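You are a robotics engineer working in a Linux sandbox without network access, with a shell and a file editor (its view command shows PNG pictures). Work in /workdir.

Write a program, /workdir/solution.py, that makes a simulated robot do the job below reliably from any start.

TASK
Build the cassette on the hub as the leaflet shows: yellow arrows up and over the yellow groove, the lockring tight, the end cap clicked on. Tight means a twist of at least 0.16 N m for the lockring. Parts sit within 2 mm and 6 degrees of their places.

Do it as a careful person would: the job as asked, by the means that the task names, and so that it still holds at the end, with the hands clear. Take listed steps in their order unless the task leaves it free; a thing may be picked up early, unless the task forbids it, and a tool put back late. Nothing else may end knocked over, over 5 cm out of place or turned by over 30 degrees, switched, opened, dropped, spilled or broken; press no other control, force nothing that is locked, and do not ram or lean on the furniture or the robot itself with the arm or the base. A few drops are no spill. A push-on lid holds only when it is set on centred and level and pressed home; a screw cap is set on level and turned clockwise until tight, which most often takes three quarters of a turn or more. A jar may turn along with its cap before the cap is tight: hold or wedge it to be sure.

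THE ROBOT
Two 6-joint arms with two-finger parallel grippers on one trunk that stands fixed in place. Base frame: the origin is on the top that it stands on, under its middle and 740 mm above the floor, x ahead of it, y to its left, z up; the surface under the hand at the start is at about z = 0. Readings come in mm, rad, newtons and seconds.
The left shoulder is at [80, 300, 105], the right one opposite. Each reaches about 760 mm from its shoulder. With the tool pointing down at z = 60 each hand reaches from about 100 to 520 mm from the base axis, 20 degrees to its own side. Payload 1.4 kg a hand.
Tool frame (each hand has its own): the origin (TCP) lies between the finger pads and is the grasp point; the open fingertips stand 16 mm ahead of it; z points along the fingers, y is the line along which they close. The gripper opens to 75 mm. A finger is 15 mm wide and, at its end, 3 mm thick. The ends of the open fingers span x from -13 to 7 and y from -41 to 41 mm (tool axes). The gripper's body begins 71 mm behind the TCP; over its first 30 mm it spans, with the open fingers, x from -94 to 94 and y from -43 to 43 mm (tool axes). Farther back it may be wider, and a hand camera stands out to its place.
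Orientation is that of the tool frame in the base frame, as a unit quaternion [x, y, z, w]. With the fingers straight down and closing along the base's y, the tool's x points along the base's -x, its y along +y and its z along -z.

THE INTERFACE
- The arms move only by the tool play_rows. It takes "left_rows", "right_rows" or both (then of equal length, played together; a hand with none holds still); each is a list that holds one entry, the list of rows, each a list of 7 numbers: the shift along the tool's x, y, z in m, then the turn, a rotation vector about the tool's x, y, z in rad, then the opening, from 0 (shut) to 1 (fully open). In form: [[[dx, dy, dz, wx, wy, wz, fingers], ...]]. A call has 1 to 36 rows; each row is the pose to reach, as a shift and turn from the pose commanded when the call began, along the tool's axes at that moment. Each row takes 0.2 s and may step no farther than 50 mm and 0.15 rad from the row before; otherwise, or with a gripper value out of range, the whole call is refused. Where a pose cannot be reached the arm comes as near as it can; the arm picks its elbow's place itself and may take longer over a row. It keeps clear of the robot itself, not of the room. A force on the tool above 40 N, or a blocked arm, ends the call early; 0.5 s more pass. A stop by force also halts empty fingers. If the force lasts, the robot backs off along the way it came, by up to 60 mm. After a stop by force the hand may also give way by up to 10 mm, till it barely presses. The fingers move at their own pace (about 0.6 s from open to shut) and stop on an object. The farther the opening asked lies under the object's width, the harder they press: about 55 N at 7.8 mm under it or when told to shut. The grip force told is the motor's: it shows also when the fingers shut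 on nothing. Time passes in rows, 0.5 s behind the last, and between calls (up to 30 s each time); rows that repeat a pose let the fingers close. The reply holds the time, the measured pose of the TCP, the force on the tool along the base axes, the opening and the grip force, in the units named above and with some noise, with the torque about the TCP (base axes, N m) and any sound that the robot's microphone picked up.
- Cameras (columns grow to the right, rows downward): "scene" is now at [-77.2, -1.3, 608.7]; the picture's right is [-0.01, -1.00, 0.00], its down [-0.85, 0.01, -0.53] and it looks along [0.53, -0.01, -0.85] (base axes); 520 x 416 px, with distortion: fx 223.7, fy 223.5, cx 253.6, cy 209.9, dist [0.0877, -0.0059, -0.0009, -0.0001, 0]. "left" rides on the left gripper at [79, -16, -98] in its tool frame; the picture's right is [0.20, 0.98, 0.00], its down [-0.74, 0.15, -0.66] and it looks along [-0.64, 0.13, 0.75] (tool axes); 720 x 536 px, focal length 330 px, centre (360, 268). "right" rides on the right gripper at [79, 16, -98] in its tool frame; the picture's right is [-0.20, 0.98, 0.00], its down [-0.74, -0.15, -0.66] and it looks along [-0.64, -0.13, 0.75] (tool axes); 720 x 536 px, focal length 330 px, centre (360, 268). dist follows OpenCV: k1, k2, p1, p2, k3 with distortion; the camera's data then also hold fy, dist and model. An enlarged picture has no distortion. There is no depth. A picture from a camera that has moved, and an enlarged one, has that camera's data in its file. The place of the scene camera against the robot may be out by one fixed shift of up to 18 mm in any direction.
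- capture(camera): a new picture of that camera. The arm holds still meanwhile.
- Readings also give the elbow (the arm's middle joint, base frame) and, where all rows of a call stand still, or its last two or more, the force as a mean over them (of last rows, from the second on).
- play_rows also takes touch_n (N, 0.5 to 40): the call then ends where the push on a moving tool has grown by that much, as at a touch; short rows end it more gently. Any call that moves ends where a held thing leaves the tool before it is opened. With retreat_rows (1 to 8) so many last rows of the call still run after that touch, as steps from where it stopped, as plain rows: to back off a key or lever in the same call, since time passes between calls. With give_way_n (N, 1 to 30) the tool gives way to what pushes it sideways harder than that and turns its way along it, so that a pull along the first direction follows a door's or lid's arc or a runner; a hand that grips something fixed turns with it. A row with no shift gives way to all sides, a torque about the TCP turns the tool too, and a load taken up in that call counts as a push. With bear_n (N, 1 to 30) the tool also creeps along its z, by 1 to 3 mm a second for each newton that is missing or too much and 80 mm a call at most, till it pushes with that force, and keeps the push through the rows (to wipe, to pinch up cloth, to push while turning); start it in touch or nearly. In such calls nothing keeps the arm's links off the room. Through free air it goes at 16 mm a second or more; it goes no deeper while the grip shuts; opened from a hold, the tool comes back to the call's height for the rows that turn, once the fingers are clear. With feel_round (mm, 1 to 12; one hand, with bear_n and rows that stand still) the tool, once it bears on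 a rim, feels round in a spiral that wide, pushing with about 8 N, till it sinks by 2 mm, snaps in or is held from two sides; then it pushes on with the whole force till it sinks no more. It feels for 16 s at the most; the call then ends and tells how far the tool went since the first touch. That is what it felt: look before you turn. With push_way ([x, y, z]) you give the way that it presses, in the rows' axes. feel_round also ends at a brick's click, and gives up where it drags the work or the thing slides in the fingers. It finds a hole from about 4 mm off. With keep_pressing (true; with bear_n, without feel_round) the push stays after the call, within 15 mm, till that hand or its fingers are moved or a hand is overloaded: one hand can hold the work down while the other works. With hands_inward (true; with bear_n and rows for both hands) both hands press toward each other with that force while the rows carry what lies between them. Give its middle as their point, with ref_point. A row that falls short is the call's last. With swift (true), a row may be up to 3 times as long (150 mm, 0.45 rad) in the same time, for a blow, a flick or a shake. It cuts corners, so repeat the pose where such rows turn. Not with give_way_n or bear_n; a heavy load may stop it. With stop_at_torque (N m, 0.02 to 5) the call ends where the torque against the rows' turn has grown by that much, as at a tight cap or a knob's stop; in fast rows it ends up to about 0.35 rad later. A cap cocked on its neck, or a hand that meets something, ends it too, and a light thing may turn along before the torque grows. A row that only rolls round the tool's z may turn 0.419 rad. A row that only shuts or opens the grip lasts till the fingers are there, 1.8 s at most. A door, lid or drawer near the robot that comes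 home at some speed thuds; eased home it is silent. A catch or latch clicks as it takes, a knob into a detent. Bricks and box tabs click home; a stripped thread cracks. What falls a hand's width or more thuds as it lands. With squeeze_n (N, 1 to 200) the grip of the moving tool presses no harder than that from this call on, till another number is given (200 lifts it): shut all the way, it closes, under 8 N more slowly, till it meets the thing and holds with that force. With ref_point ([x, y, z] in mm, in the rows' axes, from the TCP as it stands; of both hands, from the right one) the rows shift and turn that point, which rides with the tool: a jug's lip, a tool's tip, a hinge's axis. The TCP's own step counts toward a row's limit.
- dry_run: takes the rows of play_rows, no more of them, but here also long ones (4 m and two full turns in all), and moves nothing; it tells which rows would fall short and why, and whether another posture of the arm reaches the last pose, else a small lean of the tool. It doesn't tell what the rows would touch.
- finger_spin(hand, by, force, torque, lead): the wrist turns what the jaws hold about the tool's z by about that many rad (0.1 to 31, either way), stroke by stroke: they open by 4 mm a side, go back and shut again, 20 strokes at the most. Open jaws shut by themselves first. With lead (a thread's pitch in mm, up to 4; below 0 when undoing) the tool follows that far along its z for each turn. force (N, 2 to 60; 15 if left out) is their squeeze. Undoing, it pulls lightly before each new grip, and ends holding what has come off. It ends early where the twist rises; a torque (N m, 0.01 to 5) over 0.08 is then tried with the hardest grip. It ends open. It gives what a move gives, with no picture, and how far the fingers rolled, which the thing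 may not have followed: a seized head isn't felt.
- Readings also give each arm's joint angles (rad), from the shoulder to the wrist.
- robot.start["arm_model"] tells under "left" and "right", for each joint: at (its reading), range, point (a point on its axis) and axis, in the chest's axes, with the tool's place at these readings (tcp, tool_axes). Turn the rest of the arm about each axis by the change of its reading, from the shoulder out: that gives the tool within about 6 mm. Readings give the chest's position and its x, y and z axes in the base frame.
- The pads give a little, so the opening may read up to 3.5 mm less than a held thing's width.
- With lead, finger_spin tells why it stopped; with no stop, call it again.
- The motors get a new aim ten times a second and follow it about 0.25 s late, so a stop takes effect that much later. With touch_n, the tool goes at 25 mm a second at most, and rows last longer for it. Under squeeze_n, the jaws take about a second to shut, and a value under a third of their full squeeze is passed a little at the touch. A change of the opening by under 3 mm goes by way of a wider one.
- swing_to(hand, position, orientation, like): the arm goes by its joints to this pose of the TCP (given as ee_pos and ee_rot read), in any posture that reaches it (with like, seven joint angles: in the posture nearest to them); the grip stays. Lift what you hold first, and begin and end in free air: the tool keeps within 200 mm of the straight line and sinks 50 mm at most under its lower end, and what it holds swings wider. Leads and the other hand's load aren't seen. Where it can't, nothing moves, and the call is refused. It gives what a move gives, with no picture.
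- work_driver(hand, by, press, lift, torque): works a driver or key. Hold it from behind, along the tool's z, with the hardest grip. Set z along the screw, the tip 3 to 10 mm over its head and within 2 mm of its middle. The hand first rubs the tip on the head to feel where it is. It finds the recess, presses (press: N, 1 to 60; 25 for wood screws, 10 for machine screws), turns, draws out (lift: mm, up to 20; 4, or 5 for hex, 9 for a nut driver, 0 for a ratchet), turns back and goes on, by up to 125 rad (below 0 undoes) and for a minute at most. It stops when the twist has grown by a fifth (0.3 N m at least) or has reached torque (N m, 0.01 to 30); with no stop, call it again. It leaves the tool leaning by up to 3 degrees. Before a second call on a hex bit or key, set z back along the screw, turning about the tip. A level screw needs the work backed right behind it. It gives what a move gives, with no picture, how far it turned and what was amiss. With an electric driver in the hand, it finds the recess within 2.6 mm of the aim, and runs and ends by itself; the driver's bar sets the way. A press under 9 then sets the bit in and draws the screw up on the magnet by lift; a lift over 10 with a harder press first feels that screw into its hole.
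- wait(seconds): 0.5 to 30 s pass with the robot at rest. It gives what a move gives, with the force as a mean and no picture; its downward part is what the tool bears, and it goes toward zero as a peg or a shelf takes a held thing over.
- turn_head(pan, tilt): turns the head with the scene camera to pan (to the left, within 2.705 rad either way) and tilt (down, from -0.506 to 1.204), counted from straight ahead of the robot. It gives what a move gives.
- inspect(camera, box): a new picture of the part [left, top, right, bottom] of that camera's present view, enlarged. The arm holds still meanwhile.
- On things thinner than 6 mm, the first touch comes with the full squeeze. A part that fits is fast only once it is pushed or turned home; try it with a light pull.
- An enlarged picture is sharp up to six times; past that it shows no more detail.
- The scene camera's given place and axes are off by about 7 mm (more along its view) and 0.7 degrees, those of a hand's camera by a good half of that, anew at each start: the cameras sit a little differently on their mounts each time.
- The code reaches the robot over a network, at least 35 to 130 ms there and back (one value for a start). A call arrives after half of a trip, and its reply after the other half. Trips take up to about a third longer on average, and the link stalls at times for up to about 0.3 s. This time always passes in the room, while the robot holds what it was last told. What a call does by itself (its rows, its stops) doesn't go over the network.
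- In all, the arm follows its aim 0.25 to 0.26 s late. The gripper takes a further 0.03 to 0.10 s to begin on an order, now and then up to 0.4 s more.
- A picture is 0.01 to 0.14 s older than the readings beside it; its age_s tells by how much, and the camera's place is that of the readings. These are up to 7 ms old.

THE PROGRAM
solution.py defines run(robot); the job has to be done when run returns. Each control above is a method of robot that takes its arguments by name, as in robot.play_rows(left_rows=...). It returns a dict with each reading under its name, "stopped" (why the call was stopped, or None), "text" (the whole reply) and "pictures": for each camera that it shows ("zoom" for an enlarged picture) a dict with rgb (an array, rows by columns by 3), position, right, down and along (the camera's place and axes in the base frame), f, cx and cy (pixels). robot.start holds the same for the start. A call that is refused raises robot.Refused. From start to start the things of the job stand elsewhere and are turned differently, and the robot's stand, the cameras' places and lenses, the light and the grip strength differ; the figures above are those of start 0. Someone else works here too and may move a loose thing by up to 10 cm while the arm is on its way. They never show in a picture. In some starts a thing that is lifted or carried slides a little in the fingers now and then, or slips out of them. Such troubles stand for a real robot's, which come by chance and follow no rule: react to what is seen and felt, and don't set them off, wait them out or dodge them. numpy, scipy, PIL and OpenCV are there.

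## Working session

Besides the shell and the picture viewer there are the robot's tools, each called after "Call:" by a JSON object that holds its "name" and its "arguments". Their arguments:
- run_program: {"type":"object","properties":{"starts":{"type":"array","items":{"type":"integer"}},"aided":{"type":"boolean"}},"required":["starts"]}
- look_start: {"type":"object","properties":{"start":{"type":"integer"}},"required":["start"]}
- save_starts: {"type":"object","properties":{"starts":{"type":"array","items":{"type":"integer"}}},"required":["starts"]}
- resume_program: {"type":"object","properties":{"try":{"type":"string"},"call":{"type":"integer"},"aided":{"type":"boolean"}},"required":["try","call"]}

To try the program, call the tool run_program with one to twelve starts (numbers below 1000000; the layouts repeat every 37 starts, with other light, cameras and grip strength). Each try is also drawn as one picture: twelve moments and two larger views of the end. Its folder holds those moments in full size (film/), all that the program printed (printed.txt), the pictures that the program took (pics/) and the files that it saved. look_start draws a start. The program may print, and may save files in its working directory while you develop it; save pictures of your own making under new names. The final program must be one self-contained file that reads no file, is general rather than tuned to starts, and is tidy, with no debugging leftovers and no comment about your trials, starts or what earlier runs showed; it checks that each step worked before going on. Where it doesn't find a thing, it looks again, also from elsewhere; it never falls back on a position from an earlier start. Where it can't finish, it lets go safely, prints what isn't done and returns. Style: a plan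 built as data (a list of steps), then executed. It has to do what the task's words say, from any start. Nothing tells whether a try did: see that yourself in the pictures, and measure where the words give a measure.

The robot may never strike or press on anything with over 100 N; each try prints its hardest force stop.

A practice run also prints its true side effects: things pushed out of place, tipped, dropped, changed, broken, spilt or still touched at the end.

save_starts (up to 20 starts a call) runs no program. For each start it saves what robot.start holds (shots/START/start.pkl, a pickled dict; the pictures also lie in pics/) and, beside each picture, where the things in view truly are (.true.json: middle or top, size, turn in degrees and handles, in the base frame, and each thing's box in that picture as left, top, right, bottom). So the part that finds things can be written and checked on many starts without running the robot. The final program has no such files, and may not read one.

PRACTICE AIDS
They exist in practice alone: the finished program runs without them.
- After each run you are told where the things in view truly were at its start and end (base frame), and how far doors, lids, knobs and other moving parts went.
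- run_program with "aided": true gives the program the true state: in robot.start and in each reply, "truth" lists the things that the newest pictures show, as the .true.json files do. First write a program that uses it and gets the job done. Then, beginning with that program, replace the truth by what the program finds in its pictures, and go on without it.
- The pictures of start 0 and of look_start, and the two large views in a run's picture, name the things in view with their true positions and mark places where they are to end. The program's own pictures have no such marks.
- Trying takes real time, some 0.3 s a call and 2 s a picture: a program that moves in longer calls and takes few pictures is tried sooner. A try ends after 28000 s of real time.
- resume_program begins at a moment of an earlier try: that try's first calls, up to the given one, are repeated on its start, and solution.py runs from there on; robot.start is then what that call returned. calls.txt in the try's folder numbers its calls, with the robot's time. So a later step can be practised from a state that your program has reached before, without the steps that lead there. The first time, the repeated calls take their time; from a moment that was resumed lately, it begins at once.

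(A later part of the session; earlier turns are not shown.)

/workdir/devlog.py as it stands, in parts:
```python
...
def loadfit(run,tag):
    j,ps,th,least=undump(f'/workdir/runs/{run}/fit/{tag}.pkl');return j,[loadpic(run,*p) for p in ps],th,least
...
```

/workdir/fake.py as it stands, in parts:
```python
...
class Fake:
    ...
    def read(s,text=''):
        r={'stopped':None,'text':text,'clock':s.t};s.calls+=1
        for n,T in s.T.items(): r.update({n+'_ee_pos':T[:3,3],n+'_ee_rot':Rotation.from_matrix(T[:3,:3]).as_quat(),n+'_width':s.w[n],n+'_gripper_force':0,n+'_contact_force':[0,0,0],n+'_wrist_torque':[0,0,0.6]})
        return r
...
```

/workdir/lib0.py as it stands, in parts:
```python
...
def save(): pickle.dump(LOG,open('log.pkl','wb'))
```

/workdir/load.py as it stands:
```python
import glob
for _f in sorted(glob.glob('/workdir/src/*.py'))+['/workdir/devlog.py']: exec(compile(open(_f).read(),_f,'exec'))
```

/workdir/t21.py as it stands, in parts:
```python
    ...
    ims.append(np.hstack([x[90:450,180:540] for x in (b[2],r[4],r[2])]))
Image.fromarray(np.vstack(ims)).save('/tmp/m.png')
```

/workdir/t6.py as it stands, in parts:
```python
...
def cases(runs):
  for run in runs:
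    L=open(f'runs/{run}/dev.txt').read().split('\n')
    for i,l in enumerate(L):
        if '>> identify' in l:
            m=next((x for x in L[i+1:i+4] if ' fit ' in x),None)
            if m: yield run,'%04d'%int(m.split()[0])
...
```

```bash
cd /workdir && cat src/a_math.py src/b_belief.py src/e_arm.py
```

```text
"""Builds a cassette on a hub with two soft, roughly calibrated arms.

One Kalman filter holds the errors of the arms and cameras and the places of all things. Every
picture is matched against the outlines of those things and corrects the filter. The job is the
list PLAN at the end of this file. Lengths are in mm, poses are 4 x 4 matrices in the base frame.
"""
import cv2
import numpy as np
from scipy.spatial.transform import Rotation


class Trouble(Exception):
    """A step did not work."""


class Missing(Exception):
    """A part has to be looked for again."""

    def __init__(self, part, why="is not where it was"):
        super().__init__(f"the {part.name} {why}")
        self.part = part


# ------------------------------------------------------------------------------------ geometry

def frame(position=(0, 0, 0), turn=(0, 0, 0)):
    T = np.eye(4)
    T[:3, :3] = Rotation.from_rotvec(turn).as_matrix()
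    T[:3, 3] = position
    return T


def shift(x, y, z):
    T = np.eye(4)
    T[:3, 3] = x, y, z
    return T


def shifts(x, y, z):
    x, y, z = np.broadcast_arrays(x, y, z)
    poses = np.tile(np.eye(4), x.shape + (1, 1))
    poses[..., :3, 3] = np.stack([x, y, z], -1)
    return poses


def hinge(axis, angle):
    """Turns about one of the coordinate axes, for an array of angles in rad."""
    i, j = (axis + 1) % 3, (axis + 2) % 3
    T = np.zeros(np.shape(angle) + (4, 4))
    T[..., axis, axis] = T[..., 3, 3] = 1
    T[..., i, i] = T[..., j, j] = np.cos(angle)
    T[..., j, i] = np.sin(angle)
    T[..., i, j] = -np.sin(angle)
    return T


def rx(degrees):
    return hinge(0, np.radians(degrees))


def ry(degrees):
    return hinge(1, np.radians(degrees))


def rz(degrees):
    return hinge(2, np.radians(degrees))


def inv(T):
    return np.linalg.inv(T)


def apply(T, points):
    return np.asarray(points, float) @ np.swapaxes(T[..., :3, :3], -1, -2) + (
        T[:3, 3] if T.ndim == 2 else T[..., None, :3, 3])


def offset(A, B):
    """Shift and rotation vector that lead from pose A to pose B, in the axes of A."""
    D = inv(A) @ B
    return np.r_[D[:3, 3], Rotation.from_matrix(D[:3, :3]).as_rotvec()]


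def between(A, B, part):
    d = offset(A, B) * part
    return A @ frame(d[:3], d[3:])


def adjoint(T):
    """Carries a small motion (shift, turn) from the frame T into the frame that T is given in."""
    A = np.zeros((6, 6))
    A[:3, :3] = A[3:, 3:] = T[:3, :3]
    A[:3, 3:] = np.cross(T[:3, 3], T[:3, :3].T).T
    return A


def norm(v):
    return np.linalg.norm(v, axis=-1)


def distances(these, those):
    squares = (these ** 2).sum(-1)[..., None] + (those ** 2).sum(-1) - 2 * these @ those.T
    return np.sqrt(squares.clip(0))


def unit(v):
    return v / np.maximum(norm(v), 1e-9)[..., None]


def wrap(angle, period=360.0):
    return (angle + period / 2) % period - period / 2


def grid(*axes):
    return np.stack(np.meshgrid(*axes, indexing="ij"), -1).reshape(-1, len(axes)).astype(float)


def spread(mm, degrees):
    """Standard deviations of a pose."""
    return np.r_[np.broadcast_to(mm, 3), np.radians(np.broadcast_to(degrees, 3))]


# ---------------------------------------------------------------------------------- kinematics

JOINTS = [0, 1, 3, 4, 5, 6]
LOW = np.array([-2.583, -1.535, 0.035, -1.535, 0.035, -2.059])
HIGH = np.array([3.019, 2.059, 3.054, 1.535, 3.106, 2.059])
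AXES = [2, 1, 1, 1, 2, 0]
REST = np.array([0, 0, np.pi / 2, 0, np.pi / 2, 0])
FLANGE = shift(166.3, 0, -44.05) @ ry(90)
DOWN = ry(180)
MASSES = [(1, 1.2, (0, 0, 132)), (2, 1.0, (125, 0, 50)), (3, 0.45, (60, 0, 0)),
          (4, 0.4, (20, 0, 0)), (5, 0.6, (85, 0, -10))]


def senses(side):
    return np.array([side, 1, 1, 1, -side, side])


def links(side, q):
    """Frames of the six links and of the tool; side is 1 for the right arm and -1 for the left."""
    steps = [(59.8, -300 * side, 0), (20, 0, 105.1), (0, 0, 264), (245, 0, 60), (74, 0, 0), (0, 0, 0)]
    angles = (np.asarray(q) - REST) * senses(side)
    T, frames = np.eye(4), []
    for j, step in enumerate(steps):
        T = T @ shift(*step) @ hinge(AXES[j], angles[..., j])
        frames.append(T)
    return np.stack(frames + [T @ FLANGE], -3)


def forward(side, q):
    return links(side, q)[..., 6, :, :]


def inverse(side, T):
    """Joint angles for tool poses, and their room to limits and singular postures (negative: none)."""
    wrist = (T @ [-44.05, 0, -166.3, 1])[..., :3] - [59.8, -300 * side, 105.1]
    swing = np.arctan2(wrist[..., 1], wrist[..., 0])
    local = hinge(2, -swing) @ T
    pitch = np.arctan2(-local[..., 2, 2], local[..., 0, 2])
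    yaw = np.arccos(np.clip(side * local[..., 1, 2], -1, 1))
    out = norm(wrist[..., :2]) - 20 - 74 * np.cos(pitch)
    up = wrist[..., 2] + 74 * np.sin(pitch)
    upper, lower = 264.0, np.hypot(245, 60)
    cosine = (out ** 2 + up ** 2 - upper ** 2 - lower ** 2) / (2 * upper * lower)
    bend = np.arccos(np.clip(cosine, -1, 1))
    shoulder = np.arctan2(out, up) - np.arctan2(lower * np.sin(bend), upper + lower * np.cos(bend))
    elbow = bend + np.arctan2(60, 245)
    rest = hinge(2, side * (yaw - np.pi / 2)) @ hinge(1, -pitch) @ local @ ry(-90)
    roll = side * np.arctan2(rest[..., 2, 1], rest[..., 1, 1])
    q = np.stack([side * swing, shoulder, elbow, wrap(pitch - shoulder - elbow + np.pi / 2, 2 * np.pi), yaw, roll], -1)
    regular = np.minimum((norm(wrist[..., :2]) - 50) / 200, np.sin(yaw) - 0.2)
    room = np.minimum(np.minimum(q - LOW, HIGH - q).min(-1), np.minimum(bend - 0.25, regular))
    return q, np.where(np.abs(cosine) < 1, room, -1.0)


def joint_motions(side, frames):
    """The small motion (shift at the origin, turn) that a unit turn of each joint makes."""
    axes = frames[np.arange(6), :3, AXES] * senses(side)[:, None]
    return np.vstack([np.cross(frames[:6, :3, 3], axes).T, axes.T])


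def weight_torques(side, q):
    """Rough torques of the arm's own weight on its joints, in N m."""
    frames = links(side, q)
    motions, torques = joint_motions(side, frames), np.zeros(6)
    for link, mass, centre in MASSES:
        rise = motions[2] + np.cross(motions[3:].T, apply(frames[link], centre))[:, 2]
        torques[:link + 1] -= 0.00981 * mass * rise[:link + 1]
    return torques


# -------------------------------------------------------------------------------------- belief

class Belief:
    """The joint covariance of all estimates. The estimates themselves are held by the nodes."""

    def __init__(self):
        self.cover = np.zeros((0, 0))
        self.nodes = []

    def enrol(self, node, sigma):
        known = len(self.cover)
        self.cover = np.pad(self.cover, (0, len(sigma)))
        self.cover[known:, known:] = np.diag(np.square(sigma))
        self.nodes.append(node)
        return slice(known, known + len(sigma))

    def nudge(self, step):
        for node in self.nodes:
            node.nudge(step[node.rows])

    def keep(self):
        return self.cover.copy(), [node.value for node in self.nodes]

    def restore(self, kept):
        self.cover = kept[0].copy()
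        for node, value in zip(self.nodes, kept[1]):
            node.value = value

    def carry(self, rows, law, noise):
        """Replaces some errors by a linear function of all errors plus fresh noise."""
        self.cover[rows] = law @ self.cover
        self.cover[:, rows] = self.cover @ law.T
        self.cover[rows, rows] += np.diag(np.square(noise))


class Node:
    """A frame whose pose in its parent's frame is estimated."""

    def __init__(self, belief, parent, value, sigma):
        self.belief, self.parent, self.value = belief, parent, value
        self.rows = belief.enrol(self, sigma)

    def pose(self):
        return self.parent.pose() @ self.value if self.parent else self.value

    def motion(self):
        """How the frame moves in the base frame with each of the errors."""
        law = self.parent.motion() if self.parent else np.zeros((6, len(self.belief.cover)))
        law[:, self.rows] += adjoint(self.pose())
        return law

    def against(self, other):
        """How the frame moves against another one with each of the errors, in its own axes."""
        return adjoint(inv(self.pose())) @ (self.motion() - other.motion())

    def doubt(self, other):
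        law = self.against(other)
        return np.sqrt(np.abs(np.diag(law @ self.belief.cover @ law.T)))

    def nudge(self, step):
        if step.any():
            self.value = self.value @ frame(step[:3], step[3:])

    def attach(self, parent, noise):
        """Lets the frame ride with another one from now on."""
        self.belief.carry(self.rows, self.against(parent), noise)
        self.parent, self.value = parent, inv(parent.pose()) @ self.pose()

    def loosen(self, noise):
        self.attach(self.parent, noise)

    def put(self, parent, value, sigma):
        self.belief.carry(self.rows, np.zeros((6, len(self.belief.cover))), sigma)
        self.parent, self.value = parent, value


class Joints(Node):
    """The tool frame of an arm. A true joint angle is its reading plus a fixed offset, a sag
    under the arm's weight and a rest that changes as the arm moves."""

    OFFSET = np.radians([1.5, 1.5, 1.5, 2.5, 2.5, 2.5])
    SAG = np.radians([0, 0.15, 0.2, 0.8, 0.8, 0])
    REST = np.radians([0.15, 0.15, 0.15, 0.3, 0.3, 0.3])

    def __init__(self, belief, side, q):
        super().__init__(belief, None, np.zeros(18), np.r_[self.OFFSET, self.SAG, self.REST])
        self.side, self.q, self.load = side, q, weight_torques(side, q)

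    @staticmethod
    def fade(move):
        return np.exp(-norm(move * [2, 2, 2, 2, 2, 0.4]))

    def moved_to(self, q):
        fade = self.fade(q - self.q)
        rows = slice(self.rows.stop - 6, self.rows.stop)
        self.belief.carry(rows, fade * np.eye(len(self.belief.cover))[rows], self.REST * np.sqrt(1 - fade ** 2))
        self.value = np.r_[self.value[:12], fade * self.value[12:]]
        self.q, self.load = q, weight_torques(self.side, q)

    def true(self):
        return self.q + self.value[:6] + self.value[6:12] * self.load + self.value[12:]

    def reading_for(self, q):
        rest = self.value[12:] * self.fade(q - self.true())
        return q - self.value[:6] - self.value[6:12] * weight_torques(self.side, q - self.value[:6]) - rest

    def pose(self):
        return forward(self.side, self.true())

    def motion(self):
        law = np.zeros((6, len(self.belief.cover)))
        turns = joint_motions(self.side, links(self.side, self.true()))
        law[:, self.rows] = np.hstack([turns, turns * self.load, turns])
        return law

    def nudge(self, step):
        self.value = self.value + step


# ---------------------------------------------------------------------------------------- arms

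FULL_OPENING, SLIT, CAMERA_BALL = 75.0, 8.0, 18.5
STIFFNESS = np.array([80.0, 80.0, 80.0, 10.0, 10.0, 10.0])
LINK_BALLS = np.array(
    [(0, 0, 0, 35, 50), (0, 20, 0, 105, 48), (1, 0, 0, 264, 48), (2, 245, 0, 60, 42), (3, 30, 0, 25, 36),
     (3, 74, 0, 50, 38), (4, 0, 0, 0, 36), (4, 30, 0, 0, 32), (6, -44, 0, -112, 31)]
    + [(1, 0, 0, z, 38) for z in (55, 105, 155, 205)] + [(2, x, 0, 58, 36) for x in (15, 60, 105, 150, 195)]
    + [(6, x, y, -82, 19) for x in (-14, -44, -74) for y in (-25, 0, 25)])
FINGER_BALLS = np.array(
    [(1, 1.5, 13, 3), (-4, 1.5, 13, 3), (0, 2, 6, 4), (-8, 2, 6, 4), (-1, 3, -4, 5), (-15, 3, -4, 5), (-3, 6, -17, 7),
     (-23, 6, -17, 7), (-6, 9, -35, 10), (-25, 9, -35, 10), (-41, 9, -35, 10), (-10, 14, -56, 14), (-36, 14, -56, 14),
     (-61, 14, -56, 14)])


def pose_of(position, quaternion):
    return frame(position, Rotation.from_quat(quaternion).as_rotvec())


def camera_pose(data):
    T = frame(data["position"])
    T[:3, :3] = Rotation.from_matrix(np.c_[data["right"], data["down"], data["along"]]).as_matrix()
    return T


class Camera(Node):
    def __init__(self, belief, name, parent, value, sigma, data):
        super().__init__(belief, parent, value, sigma)
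        self.name, self.gains = name, balance(data["rgb"])
        self.focal, self.centre = float(data["f"]), np.array([data["cx"], data["cy"]], float)
        self.size = np.array(np.shape(data["rgb"])[1::-1])
        self.barrel = float(data["dist"][0]) if "dist" in data else 0.0

    def shows(self, point):
        seen = apply(inv(self.pose()), point)
        return seen[2] > 40 and (np.abs(seen[:2]) / seen[2] * self.focal < self.size / 2 - 25).all()

    def box(self, point, radius):
        """The part of the view that shows a ball."""
        seen = apply(inv(self.pose()), point)
        way = seen[:2] / max(seen[2], 1)
        half = np.clip(self.focal * radius / max(seen[2], 1) * np.sqrt(1 + way @ way) / self.size[1], 1 / 12, 0.5) * self.size
        middle = np.clip(self.centre + self.focal * way * (1 + self.barrel * (way @ way)), half, self.size - half)
        return [float(edge) for edge in (*(middle - half), *(middle + half))]


class Arm:
    """One arm. Goals are true poses; the commands lead them by what the soft joints lag."""

    def __init__(self, cell, name, side):
        self.cell, self.name, self.side = cell, name, side
        start = cell.robot.start
        read = pose_of(start[name + "_ee_pos"], start[name + "_ee_rot"])
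        self.tool = Joints(cell.belief, side, inverse(side, read)[0])
        data = start["pictures"][name]
        self.camera = Camera(cell.belief, name, self.tool, inv(read) @ camera_pose(data), spread((2.5, 2.5, 5), 0.35), data)
        self.fingers = Thing(cell.belief, name + " fingers", FingerShape(), self.tool, np.eye(4), spread(0, 0))
        self.aim, self.aim_known, self.held, self.hold = self.tool.q, False, None, None
        self.note(start, True)
        self.opening = min(self.width, FULL_OPENING)

    def note(self, reply, moved):
        read = pose_of(reply[self.name + "_ee_pos"], reply[self.name + "_ee_rot"])
        change = offset(forward(self.side, self.tool.q), read)
        if moved or norm(change[:3]) > 0.3 or norm(change[3:]) > 0.004:
            self.tool.moved_to(inverse(self.side, read)[0])
        self.width, self.grip = reply[self.name + "_width"], reply[self.name + "_gripper_force"]
        self.force, self.torque = (np.array(reply[self.name + key]) for key in ("_contact_force", "_wrist_torque"))

    def pose(self):
        return self.tool.pose()

    def misreading(self):
        return self.tool.true() - self.tool.q

    def cramp(self, q):
        """By how many mm the camera comes nearer to the shoulder than the robot likes."""
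        frames = links(self.side, q - self.misreading())
        return (84 - norm((frames[..., 6, :, :] @ self.camera.value - frames[..., 1, :, :])[..., :3, 3])).clip(0)

    def solve(self, poses):
        """True joint angles for tool poses, and the room that the motors keep to their limits."""
        q, room = inverse(self.side, poses)
        read = q - self.misreading()
        return q, np.minimum(room + 0.04, np.minimum(read - LOW, HIGH - read).min(-1))

    def posture(self, goal):
        """True joint angles for a goal, which is a tool pose or a posture already."""
        q, room = self.solve(goal) if goal.ndim == 2 else (goal, 0)
        if room < -0.03:
            raise Trouble(f"the {self.name} arm does not reach far enough")
        return q

    def balls(self, q, width=None, loaded=True):
        """Centres and radii of balls that stand for the arm and what it holds."""
        width = self.width if width is None else width
        x, y, z = self.camera.value[:3, 3]
        extra = [(x, y, z, CAMERA_BALL), (x - 30, y, z - 5, 8), (x - 55, y, z - 10, 8)]
        extra += [(x, sense * (y + width / 2), z, radius) for x, y, z, radius in FINGER_BALLS for sense in (-1, 1)]
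        if self.held and loaded:
            shape = self.held.shape
            rim = apply(self.held.value, level(circle(shape.radius - 2, 12)[0], shape.height / 2))
            extra += [(*point, max(2, shape.height / 2)) for point in rim]
        balls = np.vstack([LINK_BALLS, np.c_[np.full(len(extra), 6), extra]])
        frames = links(self.side, q)[..., balls[:, 0].astype(int), :3, :]
        return (frames[..., :3] @ balls[:, 1:4, None])[..., 0] + frames[..., 3], balls[:, 4], balls[:, 0]

    def hand_balls(self, width):
        """The balls of the empty hand, in the tool's frame."""
        centres, radii, link = self.balls(self.tool.q, width, False)
        return apply(inv(forward(self.side, self.tool.q)), centres[link == 6]), radii[link == 6]

    def hides(self, points, eye, q=None):
        """Which points the arm hides from an eye."""
        q = self.tool.true() if q is None else q
        tool, (centres, radii, _) = inv(forward(self.side, q)), self.balls(q)
        bulky = (radii > 30) | (radii == CAMERA_BALL) & (norm(centres - eye) > 5)
        hidden = behind_balls(points, eye, centres[bulky], radii[bulky])
        points, eye, gap = apply(tool, points), apply(tool, eye), self.width / 2
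        for sense in (-1, 1):
            finger = np.array([(0, -sense, 0, 0.3 - gap), (1, 0, 0, 6.5), (0, 0, 1, 17.5), (0, 0, -1, 72),
                               (-1, 0, 0.78, 20.5), (0, sense, 0.42, gap + 9.5)])
            hidden |= behind_planes(points, eye, finger)
        return hidden | behind_planes(points, eye, box((-90, -gap - 38, -92), (7, gap + 38, -58)))

    def call(self, control, **arguments):
        """Uses a control and notes the readings. A call that is refused or broken off counts as stopped."""
        try:
            reply = getattr(self.cell.robot, control)(**arguments)
        except self.cell.robot.Refused as refusal:
            reply = dict(self.cell.robot.wait(seconds=0.5), stopped=str(refusal))
        for arm in self.cell.arms:
            arm.note(reply, arm is self)
        self.cell.sounds += [line for line in reply["text"].splitlines() if line.startswith("heard")]
        return reply

    def resume(self):
        """Makes the commanded pose known again by commanding one."""
        q = np.clip(self.tool.q, LOW + 0.01, HIGH - 0.01)
        T = forward(self.side, q)
        reply = self.call("swing_to", hand=self.name, position=T[:3, 3].tolist(), like=np.insert(q, 2, 0).tolist(),
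                          orientation=Rotation.from_matrix(T[:3, :3]).as_quat().tolist())
        self.aim, self.aim_known = q, not reply["stopped"]

    def play(self, aims, opening=None, **options):
        """Commands a list of joint angles, one a row. Returns the last reply."""
        if not self.aim_known:
            self.resume()
        self.opening = self.opening if opening is None else float(np.clip(opening, 0, FULL_OPENING))
        aims = np.vstack([self.aim, np.clip(aims, LOW + 0.004, HIGH - 0.004)])
        aims = np.vstack([np.linspace(a, b, 2 + int(self.rows_needed(a, b, 47, 0.145)))[1:] for a, b in zip(aims, aims[1:])])
        for first in range(0, len(aims), 36):
            begin = forward(self.side, self.aim)
            rows = [[*(offset(begin, T) * np.repeat([0.001, 1], 3)).tolist(), self.opening / FULL_OPENING]
                    for T in forward(self.side, aims[first:first + 36])]
            reply = self.call("play_rows", **{self.name + "_rows": [rows]}, **options)
            self.aim = aims[first:first + 36][-1]
            if reply["stopped"] or "out of reach" in reply["text"]:
                self.aim = self.tool.q
                self.aim_known = "now the measured" in reply["text"] and "passed its limit" not in reply["text"]
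                break
        for arm in self.cell.arms:
            if arm.held and f"({arm.name} hand): the held thing left" in reply["text"]:
                part, arm.held = arm.held, None
                part.attach(self.cell.table, spread(0, 0))
                part.lost = True
                raise Missing(part, "has slipped out of the fingers")
        return reply

    def rows_needed(self, start, end, mm, rad):
        T = forward(self.side, np.linspace(start, end, 11))
        steps = inv(T[:-1]) @ T[1:]
        return 10 * max(norm(steps[:, :3, 3]).max() / mm, Rotation.from_matrix(steps[:, :3, :3]).magnitude().max() / rad)

    def ramp(self, start, end, step):
        """Joint angles for rows from one posture to another, eased at both ends."""
        count = max(self.rows_needed(start, end, step, 0.135), np.abs(end - start).max() / 0.2)
        speeds = np.r_[0.4, np.ones(int(np.ceil(count))), 0.5, 0.2] if count > 1 else np.ones(1)
        return start + (end - start) * (np.cumsum(speeds) / speeds.sum())[:, None]

    def follow(self, postures, opening=None):
        """Goes through true postures in free air."""
        stops = [self.aim] + [self.tool.reading_for(q) for q in postures]
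        reply = self.play(np.vstack([self.ramp(a, b, 42) for a, b in zip(stops, stops[1:])]), opening)
        return self.aim_known and not reply["stopped"]

    def travel(self, goal, opening=None, ignore=()):
        """Goes to a posture or a tool pose on a way that is clear."""
        q = self.posture(goal)
        width = max(self.width, 0 if opening is None else opening)
        for _ in range(3):
            if self.follow(self.cell.route(self, q, width, ignore), opening):
                return
        raise Trouble(f"the {self.name} arm was stopped on its way")

    def aims_for(self, poses, gain=1.0):
        """Commands for true poses near the present one, keeping the present lead."""
        q, room = self.solve(np.array(poses))
        if room.min() < -0.01:
            raise Trouble(f"the {self.name} arm does not reach far enough")
        return self.aim + gain * (np.array([self.tool.reading_for(one) for one in q]) - self.tool.q)

    def glide(self, goal, step=10.0, opening=None, **options):
        """Moves the tool on a straight line."""
        here = self.pose()
        way = offset(here, goal)
        count = int(max(1, np.ceil(norm(way[:3]) / step), np.ceil(norm(way[3:]) / 0.1)))
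        return self.play(self.aims_for([between(here, goal, (k + 1) / count) for k in range(count)]), opening, **options)

    def lean(self, forces, point, q=None):
        """By how much the commands must lead the soft joints to push a point with these forces."""
        motions = joint_motions(self.side, links(self.side, self.tool.true() if q is None else q))
        levers = (motions[:3] + np.cross(motions[3:].T, point).T) / 1000
        return np.asarray(forces) @ levers / STIFFNESS

    def lag(self):
        """By how many degrees the joints trail their commands at the most."""
        return np.degrees(np.abs(self.aim - self.tool.q).max())

    def settle(self, goal, mm=0.5, degrees=0.5, point=np.eye(4), tries=6):
        """Corrects the command until a frame that rides with the tool has come to its goal, or
        until the joints lag so far that something must be in the way."""
        for _ in range(tries):
            miss = offset(self.pose() @ point, goal)
            if norm(miss[:3]) < mm and np.degrees(norm(miss[3:])) < degrees or self.lag() > 3.4:
                return
            self.play(self.aims_for([goal @ inv(point)], 0.65))

    def fingers_to(self, opening, **options):
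        return self.play([self.aim] * 2, opening, **options)
```

```bash
cd /workdir && cat drop.py; cat src/f_cell.py
```

```text
# dev only: lets go of some parts on the way, and carries on after a failed step
_follow=Arm.follow;DROPS={}
def follow(self,postures,opening=None):
    part=self.held
    if part and part.name in DROPS and self.cell.at[0]!='clear_away':
        stops=[self.aim]+[self.tool.reading_for(q) for q in postures];aims=np.vstack([self.ramp(a,b,42) for a,b in zip(stops,stops[1:])])
        if len(aims)>6:
            k=int(DROPS.pop(part.name)*(len(aims)-3))
            if k: self.play(aims[:k])
            self.play(np.linspace(self.aim,aims[k],3),self.width+8)
            self.held=None;part.attach(self.cell.table,spread(0,0));part.lost=True;self.fingers_to(0)
            note('DROP',part.name,part.pose()[:3,3]);print(SPY.n,'DROP',part.name,part.pose()[:3,3].round(),'t',clock());raise Missing(part,'was dropped')
    return _follow(self,postures,opening)
Arm.follow=follow
def run(robot):
    t=time.time();r=np.random.default_rng(int(np.asarray(robot.start['pictures']['scene']['rgb']).sum()))
    for n in [f'{k}-tooth sprocket' for k in [*r.choice([25,23,21,19,17,15],2,False),r.choice([14,13,12,11])]]+[f'spacer {r.integers(1,8)}',r.choice(['lockring','end cap'])]: DROPS[str(n)]=r.random()
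    j=Job(spy(robot));bad=0
    try:
        for step in PLAN:
            if not j.perform(*step):
                print('GAVE UP',j.at);bad+=1
                if bad>1: break
    finally: finish();print('real',round(time.time()-t),'clock',clock())


# ---------------------------------------------------------------------------------- work place

JOINT_COSTS = np.array([2, 2, 1.5, 1, 0.7, 0.4])


def block_distance(points, blocks):
    """Distance from points to the nearest of some blocks."""
    beyond = np.abs(points[:, None] - blocks[:, :3]) - blocks[:, 3:6]
    flat = np.hypot(beyond[..., 0].clip(0), beyond[..., 1].clip(0)) + beyond[..., :2].max(-1).clip(None, 0) - blocks[:, 6]
    return (np.hypot(flat.clip(0), beyond[..., 2].clip(0)) + np.maximum(flat, beyond[..., 2]).clip(None, 0)).min(1)


class Cell:
    """The robot, the things around it and what is believed about them."""

    def __init__(self, robot):
        self.robot, self.belief, self.random = robot, Belief(), np.random.default_rng(1)
        self.right, self.left = self.arms = Arm(self, "right", 1), Arm(self, "left", -1)
        data = robot.start["pictures"]["scene"]
        self.head = Node(self.belief, None, camera_pose(data), spread(0, 0))
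        self.scene = Camera(self.belief, "scene", self.head, np.eye(4), spread((7, 7, 11), 0.6), data)
        self.table = Node(self.belief, None, np.eye(4), spread((0, 0, 2), (0.05, 0.05, 0)))
        self.things, self.sounds, self.tried = [], [], []
        self.add("head post", post_shape(), self.table, np.eye(4), spread(0, 0))

    def add(self, name, shape, parent, value, sigma):
        self.things.append(Thing(self.belief, name, shape, parent, value, sigma))
        return self.things[-1]

    def other(self, arm):
        return self.left if arm is self.right else self.right

    # ---- seeing

    def behind_things(self, points, eye, but):
        hidden = np.zeros(len(points), bool)
        for cover in self.things:
            local = inv(cover.pose())
            if cover is not but and cover.shape.rings and not cover.lost:
                hidden |= behind_rings(apply(local, points), apply(local, eye), cover.shape.rings)
            if cover is not but and cover.shape.screen is not None:
                hidden |= behind_planes(apply(local, points), apply(local, eye), cover.shape.screen)
        return hidden

    def hidden(self, points, eye, thing):
        """Which points of a thing are hidden from an eye by the arms or the other things."""
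        if isinstance(thing.shape, FingerShape) or not len(points):
            return np.zeros(len(points), bool)
        return self.behind_things(points, eye, thing) | self.right.hides(points, eye) | self.left.hides(points, eye)

    def picture(self, camera, point=None, radius=None):
        """A picture of the whole view, or of a ball around a point."""
        box = [0, 0, *map(int, camera.size)] if point is None else camera.box(point, radius)
        data = self.robot.inspect(camera=camera.name, box=box)["pictures"]["zoom"]
        if camera is self.scene:
            self.head.value = camera_pose(data)
        return Picture(data, camera)

    def fit(self, pictures, things, least=None):
        """Corrects the belief by pictures, unless one of the things in least matches worse than
        its value there. Returns whether it did."""
        kept = self.belief.keep()
        self.quality = refine(self.belief, pictures, things, self.hidden, self.random)
        if any(self.quality[thing] < value for thing, value in (least or {}).items()):
            self.belief.restore(kept)
            return False
        return True

    def covered(self, picture, height=0.0, screens=()):
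        """A mask of the places in a picture where an arm or one of some screens hides a level."""
        (columns, rows), eye = picture.size // 6, picture.camera.pose()[:3, 3]
        points = picture.ground(grid(np.arange(columns), np.arange(rows)) * 6 + 3, height)
        mask = np.any([arm.hides(points, eye) for arm in self.arms] + [
            behind_planes(apply(inv(thing.pose()), points), apply(inv(thing.pose()), eye), thing.shape.screen) for thing in screens], 0)
        return cv2.resize(cv2.dilate(np.uint8(mask.reshape(columns, rows).T), np.ones((3, 3))), tuple(map(int, picture.size))) > 0

    def scan(self, picture, shape, poses, covered=False):
        """How well the colours of a shape show in a picture, for each of many poses (0 to 1)."""
        scores = []
        for colour, spots, wanted in shape.spots:
            pixels = picture.project(apply(poses, spots))
            shown = picture.sample(np.where(covered, 0.5, cv2.blur(picture.colour(colour), (5, 5))), pixels)
            scores.append(((shown if wanted else 1 - shown) * picture.inside(pixels)).mean(-1))
        return np.prod(scores, 0)

    def viewpoint(self, arm, point, distance, way, play=20.0, avoid=(), radius=20.0):
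        """A posture from which the hand's camera sees a point and a radius around it past the shut
        fingers, from about a distance and a direction. The other arm may be in the postures in avoid."""
        count, random, way, other = 16000, self.random, unit(np.asarray(way, float)), self.other(arm)
        ways = unit(way + random.normal(size=(count, 3)) * random.uniform(0.05, 0.9, (count, 1)))
        ranges = distance * (0.85 + 1.3 * random.random(count) ** 2)
        eyes = np.tile(np.eye(4), (count, 1, 1))
        across = unit(np.cross(ways, random.normal(size=(count, 3))))
        eyes[:, :3] = np.stack([across, np.cross(across, ways), -ways, point + ways * ranges[:, None]], -1)
        aside, below = random.uniform(-25, 25, count), random.uniform(17, 28, count)
        q, room = arm.solve(eyes @ rx(-below) @ ry(aside) @ inv(arm.camera.value))
        cost = (np.degrees(np.arccos(np.clip(ways @ way, -1, 1))) / play + 3 * np.abs(np.log(ranges / distance))
                + 0.25 * norm(q - arm.tool.true()) + np.abs(aside) / 60 + 2 * (0.3 - room).clip(0))
        others, able = list(avoid) or [other.tool.true()], np.flatnonzero((room > 0.08) & (ways[:, 2] > 0.25))
        hidden = np.mean([other.hides(eyes[able, :3, 3], spot, posture) for posture in others
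                          for spot in point + level(circle(radius, 6)[0], 0)], 0)
        cost = cost[able] + 8 * hidden
        best, order = (np.inf, None), np.argsort(cost)
        for some in np.array_split(order, 1 + len(order) // 100):
            if not len(some) or cost[some[0]] > best[0]:
                break
            gaps = self.clearance(arm, q[able[some]], SLIT, others=others)
            total = np.where(gaps > 14, cost[some] + 0.25 * (28 - gaps).clip(0), np.inf)
            if total.min() < best[0]:
                best = total.min(), q[able[some[total.argmin()]]]
        if best[1] is None:
            raise Trouble(f"the {arm.name} camera finds no free view")
        return best[1]

    # ---- keeping clear

    def apart(self, arm, postures, width=None, loaded=True, others=None):
        """The least distance from the other arm, which may be in any of the postures in others. It is
        also taken as the robot takes it: by the readings, with more room around the links."""
        other, gaps = self.other(arm), np.full(len(postures), 75.0)
        for read in (False, True):
            centres, radii, _ = arm.balls(postures - read * arm.misreading(), width, loaded and not read)
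            for q in [other.tool.true()] if others is None else others:
                theirs, sizes, _ = other.balls(q - read * other.misreading(), loaded=not read)
                wary = np.minimum.outer(radii, sizes) >= CAMERA_BALL
                wary &= np.maximum.outer(radii, sizes) > 31
                gaps = np.minimum(gaps, (distances(centres, theirs) - (radii[:, None] + sizes + 12 * read * wary)).min((1, 2)))
            if gaps.min() == 75:
                break
        return gaps

    def clearance(self, arm, postures, width=None, ignore=(), others=None):
        """The least distance of an arm from the table, the things, its own base and the other arm.
        With an empty list of others, that one is taken to make way as far as it can."""
        centres, radii, link = arm.balls(postures, width, arm.held not in ignore)
        moving = link > 0
        base = norm(centres[:, link > 3, None] - centres[:, None, link < 2]) - radii[link > 3, None] - radii[link < 2]
        centres, radii = centres[:, moving], radii[moving]
        gaps = centres[..., 2] - self.table.pose()[2, 3] + (0 if self.table not in ignore else 1e3)
        other = self.other(arm)
        for thing in self.things:
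            if thing.shape.bulk and thing not in ignore and not thing.lost and thing is not arm.held and thing is not other.held:
                blocks, local = np.array(thing.shape.bulk), apply(inv(thing.pose()), centres)
                reach = (np.abs(blocks[:, :3]) + blocks[:, 3:6] + blocks[:, 6:] * [1, 1, 0]).max(0)
                near = (np.abs(local) < reach + 45 + radii[:, None]).all(-1)
                gaps[near] = np.minimum(gaps[near], block_distance(local[near], blocks))
        if others is None or len(others):
            apart = self.apart(arm, postures, width, arm.held not in ignore, others)
        else:
            apart = (norm(centres - (70, -300 * other.side, 125)) - radii - 62).min(1)
        return np.min([(gaps - radii).min(1), base.min((1, 2)) + 11, apart], 0).clip(None, 45)

    def route(self, arm, goal, width, ignore=()):
        """Postures that lead to a goal with room to spare. Random trees grow from both ends until
        they meet; the room asked for shrinks the longer that takes."""
        ends = np.array([arm.tool.true(), goal])
        end_gaps, end_poses = self.clearance(arm, ends, width, ignore), forward(arm.side, ends)
        if end_gaps[1] < -8:
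            raise Trouble(f"there is no room where the {arm.name} arm is to go")

        def reach(start, end):
            """How far the straight way is free, and whether all of it is."""
            q = np.linspace(start, end, 3 + int(norm((end - start) * JOINT_COSTS) * 14))
            away = norm(forward(arm.side, q)[:, None, :3, 3] - end_poses[:, :3, 3])
            free = self.clearance(arm, q, width, ignore) >= np.minimum((end_gaps - 2 + 0.006 * margin * away).min(1), margin)
            return (end, True) if free.all() else (q[max(0, free.argmin() - 2)], False)

        def grow(tree, target):
            way = tree[norm((np.array([way[-1] for way in tree]) - target) * JOINT_COSTS).argmin()]
            q, arrived = reach(way[-1], target)
            tree.append(way + [q])
            return arrived

        exits, room = arm.solve(np.array([shift(0, 0, up) @ T @ shift(0, 0, -back) for up, back in ((50, 0), (0, 50), (60, 40), (110, 0))
                                          for T in end_poses]))
        hints = np.vstack([ends[::-1], np.where(room[:, None] > 0.05, exits, np.tile(ends, (4, 1))),
                           [np.r_[q[0], folded, q[4:]] for folded in ((-0.3, 1.4, 0.9), (-0.9, 2.0, 0.8)) for q in ends]])
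        trees = [[ends[0]]], [[ends[1]]]
        for k, margin in enumerate(np.geomspace(1, 0.002, 1500) * 22 + 8):
            target = hints[k] if k < len(hints) else (
                self.random.dirichlet([1.6 / len(hints)] * len(hints)) @ hints + self.random.normal(size=6) * min(0.1 + k / 500, 0.5))
            target = target if k < len(hints) else np.clip(target, np.maximum(LOW + 0.12, [-9, -9, 0.6, -9, -9, -9]), HIGH - 0.12)
            grow(trees[k % 2], target)
            if grow(trees[1 - k % 2], trees[k % 2][-1][-1]):
                way = np.array(trees[0][-1] + trees[1][-1][-2::-1])
                stops, way = [ends[0]], np.linspace(way[:-1], way[1:], 4, axis=1)[:, 1:].reshape(-1, 6)
                while len(way):
                    far = next((n for n in range(len(way) - 1, 0, -1) if reach(stops[-1], way[n])[1]), 0)
                    stops, way = stops + [way[far]], way[far + 1:]
                return stops[1:]
        raise Trouble(f"the {arm.name} arm finds no free way")
```

```bash
cd /workdir && for d in runs/031_start*; do echo == $d; grep "DROP\|GAVE" $d/printed.txt | cut -c1-110; done; cat t10.py; sed -n '/def lockring_shape/,/def stand_shape/p' src/c_shapes.py
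```

```text
== runs/031_start121
362 DROP 19-tooth sprocket [391. -20. 214.] t 560.9
449 DROP 17-tooth sprocket [360. -20. 233.] t 697.9
GAVE UP ('mount', '17')
594 DROP spacer 5 [ 409. -129.  143.] t 1171.8
779 DROP 12-tooth sprocket [ 392. -208.  143.] t 1433.8
GAVE UP ('mount', '12')
== runs/031_start46
GAVE UP ('clear_away', 'end cap')
126 DROP 25-tooth sprocket [437. 193.  99.] t 208.3
195 DROP spacer 1 [ 331. -141.   62.] t 325.0
439 DROP 17-tooth sprocket [341. 239.  72.] t 715.5
GAVE UP ('mount', '17')
== runs/031_start48
257 DROP 19-tooth sprocket [369. -38. 222.] t 404.3
454 DROP 15-tooth sprocket [349.  -3. 256.] t 706.1
520 DROP spacer 6 [ 260. -345.   60.] t 823.2
664 DROP 11-tooth sprocket [352. -82. 188.] t 1022.6
GAVE UP ('mount', '11')
822 DROP lockring [ 474. -292.   70.] t 1320.8
== runs/031_start56
205 DROP 23-tooth sprocket [ 402. -148.  170.] t 303.0
286 DROP spacer 2 [ 379. -502.  142.] t 432.6
442 DROP 19-tooth sprocket [ 334. -143.  168.] t 698.4
GAVE UP ('mount', '19')
768 DROP 12-tooth sprocket [ 368. -534.  159.] t 1174.7
1093 DROP end cap [ 427. -485.  141.] t 1667.8
GAVE UP ('click_on', 'end cap')
== runs/031_start60
329 DROP 21-tooth sprocket [377. -50. 189.] t 478.5
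416 DROP spacer 3 [367. -51. 240.] t 621.5
557 DROP 17-tooth sprocket [408. 142. 103.] t 841.0
713 DROP 14-tooth sprocket [379. -78. 237.] t 1099.2
GAVE UP ('mount', '14')
1044 DROP lockring [ 441. -379.   82.] t 1639.6
GAVE UP ('screw_on', 'lockring')
== runs/031_start65
324 DROP 19-tooth sprocket [325.  59. 134.] t 500.6
414 DROP 17-tooth sprocket [363.   4. 120.] t 640.6
508 DROP spacer 5 [ 388. -358.  152.] t 785.2
627 DROP 14-tooth sprocket [ 377. -347.  258.] t 966.8
966 DROP lockring [ 285. -414.  267.] t 1512.1
GAVE UP ('screw_on', 'lockring')
== runs/031_start80
263 DROP 21-tooth sprocket [ 299. -204.   86.] t 418.8
GAVE UP ('mount', '21')
405 DROP spacer 3 [ 273. -498.  117.] t 844.1
659 DROP 15-tooth sprocket [ 376. -123.  212.] t 1252.7
GAVE UP ('mount', '15')
== runs/031_start94
112 DROP spacer 1 [ 319. -135.  166.] t 177.8
288 DROP 19-tooth sprocket [332. 107. 149.] t 501.8
379 DROP 17-tooth sprocket [432. 132. 157.] t 632.0
GAVE UP ('mount', '17')
631 DROP 14-tooth sprocket [371. -65. 233.] t 1329.7
822 DROP lockring [ 450. -177.   97.] t 1600.5
# identify() offline on all cap and lockring views of some runs
exec(open('t6.py').read().split("if __name__")[0])
Finding.identify=_identify
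for run,tag in cases(sys.argv[2:]):
    j,pics,th,least=loadfit(run,tag);j.__class__=Job;part=th[0];p=pics[0]
    if not part.name.startswith(sys.argv[1]): continue
    for t in j.things: t.lost=getattr(t,'lost',False)
    if part.name=='end cap' and int(run[:3])<30:
        s=0.69;d=dict(p.data);d['rgb']=cv2.resize(p.rgb,None,fx=s,fy=s,interpolation=cv2.INTER_AREA);d['f']*=s;d['cx']*=s;d['cy']*=s;n=p.n;p=Picture(d,p.camera);p.n=n
    reshape(j);j.picture=lambda *a:p;part.lost=True;qs=[]
    arm=next(a for a in j.arms if a.camera is p.camera)
    def rec(pic,pt,r=j.recognise): ok=r(pic,pt);qs.append(j.quality[pt]*(1 if ok else -1));return ok
    j.recognise=rec
    def mg(pic,pt,m=j.mind_ends):
        z=pt.pose()[:3,2];c=abs(unit(apply(inv(pt.pose()),pic.camera.pose()[:3,3]))[2]);m(pic,pt);print('cos %.2f'%c,'FLIP' if z@pt.pose()[:3,2]<0 else '',end=' ')
    j.mind_ends=mg;od=[]
    def odd(p,t,o=j.oddness): v=o(p,t);od.append((round(j.quality[t],2),round(float(v),2)));return v
    j.oddness=odd
    j.identify(arm,part,shift(*part.pose()[:3,3]))
    print(run,tag,'up%.2f dn%.2f tilt%.2f side%.2f'%(qs[0],qs[1],max(qs[2:6]),max(qs[6:24])),'lost' if part.lost else (part.pose()[:3,3].round(1),part.pose()[:3,2]),sorted(od,key=lambda x:x[1]-x[0])[:4],flush=True)
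def lockring_shape():
    shape = ring_shape(20, 12, entry=0, engaged=0.4, colour="purple")
    shape.wall(circle(19.4, 60), 11, 12, foot=False).wall(circle(19.9, 40), 5, 5.1)
    shape.wall(circle(-11.5, 36), 0, 12).wall(circle(14.5, 40), 0, 1)
    shape.rings += [(0, 0, 11.5, 19.6, 5, 12), (0, 0, 11.5, 14.5, 0, 5)]
    shape.threaded = True
    return shape.spot("purple", circle(15.5, 24)[0], 12).spot("purple", circle(26, 24)[0], 11, False)


def cap_shape():
    shape = ring_shape(9.5, 16, entry=12, engaged=9.5, colour="gold")
    shape.wall(circle(9.45, 46), 0, 16)
    shape.wall(circle(-6.1, 36), 16, 16, foot=False).wall(circle(-7.7, 36), 0, 0, foot=False)
    shape.rings += [(0, 0, 7.7, 9.45, 0, 16), (0, 0, 6.1, 9.45, 11.4, 16)]
    return shape.spot("gold", circle(7.8, 20)[0], 16).spot("gold", circle(8.5, 12)[0], 1)


PLATE, SHEET, SPACER, BORE, TOP = 7.7, 1.6, 2.35, 17.3, 141.2
POSTS = [(x, y) for x in (-96, -24, 48) for y in (105, 35, -35, -105) if (x, y) != (48, 35)]
SLOTS = {25: (55, 57.5), 23: (55, -57.5), 21: (0, -57.5), 19: (-55, 57.5), 17: (0, 57.5), 15: (-55, -57.5)}
LEAFLET, LEAN = (426, 305), 31
```

```bash
cd /workdir && for s in 60 65 48 94; do echo == $s; grep "IDENT lockring\|TROUBLE screw" runs/031_start$s/dev.txt | cut -c1-190 | head -12; done; sed -n 1,30p t6.py
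```

```text
== 60
48 IDENT lockring seed [ 394.22 -456.62    1.24] (array([ 395.01, -457.65,   -0.26]), array([-0.  ,  0.01,  1.  ]), 'yaw', 0, 'unread', False)
1044 TROUBLE screw_on the lockring was dropped ['thread_on', 'bring', 'go', 'travel', 'follow']
1047 IDENT lockring seed [ 421.03 -381.96    4.96] (array([ 420.63, -384.31,    2.27]), array([ 0.01, -0.  ,  1.  ]), 'yaw', 0, 'unread', False)
1050 TROUBLE screw_on the lockring is not where it was ['thread_on', 'pick_up', 'fetch', 'take', 'grasp', 'spot']
1055 IDENT lockring seed [ 418.08 -386.08    4.95] (array([ 420.25, -384.37,    3.61]), array([ 0.01, -0.  ,  1.  ]), 'yaw', 0, 'unread', np.False_)
1086 TROUBLE screw_on the lockring is not where it was ['thread_on', 'bring', 'watch', 'watch']
1097 IDENT lockring seed [ 147.5  -128.35    0.92] (array([ 148.59, -130.69,   -3.41]), array([0.  , 0.01, 1.  ]), 'yaw', 0, 'unread', False)
1100 TROUBLE screw_on the lockring is not where it was ['thread_on', 'pick_up', 'fetch', 'take', 'grasp', 'spot']
1103 IDENT lockring seed [ 146.98 -129.79    0.91] (array([ 149.11, -130.45,   -2.74]), array([0.  , 0.01, 1.  ]), 'yaw', 0, 'unread', np.False_)
1106 TROUBLE screw_on the lockring is not where it was ['thread_on', 'pick_up', 'fetch', 'take', 'grasp', 'spot']
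== 65
48 IDENT lockring seed [ 430.07 -127.26    4.27] (array([ 433.27, -134.01,    4.43]), array([ 0., -0.,  1.]), 'yaw', 0, 'unread', False)
966 TROUBLE screw_on the lockring was dropped ['thread_on', 'bring', 'post_watch', 'go', 'travel', 'follow']
969 IDENT lockring seed [ 284.95 -413.77  266.64] lost
981 IDENT lockring seed [  60.1  -420.47    3.34] lost
982 IDENT lockring seed [  50.63 -404.83    3.34] lost
989 IDENT lockring seed [  58.59 -419.35    3.34] lost
990 IDENT lockring seed [  52.21 -407.03    3.34] lost
1001 IDENT lockring seed [  58.44 -415.96    3.33] lost
1002 IDENT lockring seed [  51.   -423.89    3.33] lost
1007 IDENT lockring seed [  57.82 -418.34    3.33] lost
1008 IDENT lockring seed [  57.86 -415.64    3.33] lost
1010 TROUBLE screw_on the lockring is not to be found ['lies_on_hub', 'find']
== 48
48 IDENT lockring seed [ 475.27 -330.53   10.41] (array([ 475.28, -332.42,   11.21]), array([0.  , 0.01, 1.  ]), 'yaw', 0, 'unread', False)
822 TROUBLE screw_on the lockring was dropped ['thread_on', 'bring', 'go', 'travel', 'follow']
825 IDENT lockring seed [ 471.19 -308.58    7.36] (array([ 470.82, -307.14,    7.08]), array([0.01, 0.  , 1.  ]), 'yaw', 0, 'unread', False)
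== 94
48 IDENT lockring seed [ 481.29 -280.09    0.06] (array([ 476.48, -281.35,    5.5 ]), array([0.47, 0.01, 0.88]), 'yaw', 0, 'unread', False)
822 TROUBLE screw_on the lockring was dropped ['thread_on', 'bring', 'go', 'travel', 'follow']
825 IDENT lockring seed [ 430.45 -254.11    7.35] (array([ 430.92, -253.69,    7.2 ]), array([ 0.01, -0.  ,  1.  ]), 'yaw', 0, 'unread', False)
exec(open('load.py').read())
import re
LOGF=open('/tmp/t6.txt','w');Cell.fit=_fit
def cases(runs):
  for run in runs:
    L=open(f'runs/{run}/dev.txt').read().split('\n')
    for i,l in enumerate(L):
        if '>> identify' in l:
            m=next((x for x in L[i+1:i+4] if ' fit ' in x),None)
            if m: yield run,'%04d'%int(m.split()[0])
if __name__=='__main__':
  ims=[]
  for run,tag in cases(sys.argv[2:]):
    j,pics,th,least=loadfit(run,tag);j.__class__=Job;part=th[0];p=pics[0]
    if part.name!='end cap': continue
    for t in j.things: t.lost=getattr(t,'lost',False)
    reshape(j)
    seed=shift(*part.pose()[:3,3]);kept=j.belief.keep();qs=[]
    for pose,sigma,b in j.guesses(p,part,seed):
        part.put(j.table,inv(j.table.pose())@pose,sigma);ok=j.recognise(p,part);qs.append((j.quality[part]+b if ok else 0,part.pose(),overlay(p,[part],j.hidden) if ok else p.rgb));j.belief.restore(kept)
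    o=np.argsort([-q[0] for q in qs]);best=qs[o[0]]
    other=next((qs[k] for k in o if qs[k][1][:3,2]@best[1][:3,2]<0.7),None)
    s='%s %s %s up%.2f dn%.2f best%.2f'%(run[9:],tag,part.name[:4],qs[0][0],qs[1][0],best[0]);print(len(ims),s,best[1][:3,3].round(),best[1][:3,2],'next %.2f'%other[0],other[1][:3,2],flush=True)
    im=cv2.resize(np.ascontiguousarray(best[2][68:468,160:560]),(260,260),interpolation=cv2.INTER_AREA);cv2.putText(im,str(len(ims)),(3,18),0,.6,(255,255,255),2);ims.append(im)
  ims+=[ims[0]*0]*(-len(ims)%6);Image.fromarray(np.vstack([np.hstack(ims[k:k+6]) for k in range(0,len(ims),6)])).save(sys.argv[1])
```

```bash
cd /workdir && cat > t22.py <<'E'
exec(open('t6.py').read().split("if __name__")[0])
import glob
ims=[]
runs=[r[5:] for r in sorted(glob.glob('runs/031_start*')+glob.glob('runs/032_start*'))]
for run,tag in cases(runs):
    j,pics,th,least=loadfit(run,tag);part=th[0];p=pics[0]
    if part.name!='lockring': continue
    im=cv2.resize(np.ascontiguousarray(p.rgb[68:468,160:560]),(210,210),interpolation=cv2.INTER_AREA);cv2.putText(im,run[9:]+' '+tag,(3,16),0,.55,(255,255,255),2);ims.append(im)
ims+=[ims[0]*0]*(-len(ims)%7);Image.fromarray(np.vstack([np.hstack(ims[k:k+7]) for k in range(0,len(ims),7)])).save('/tmp/m.png');print(len(ims))
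E
python t22.py
```

```text
56
```

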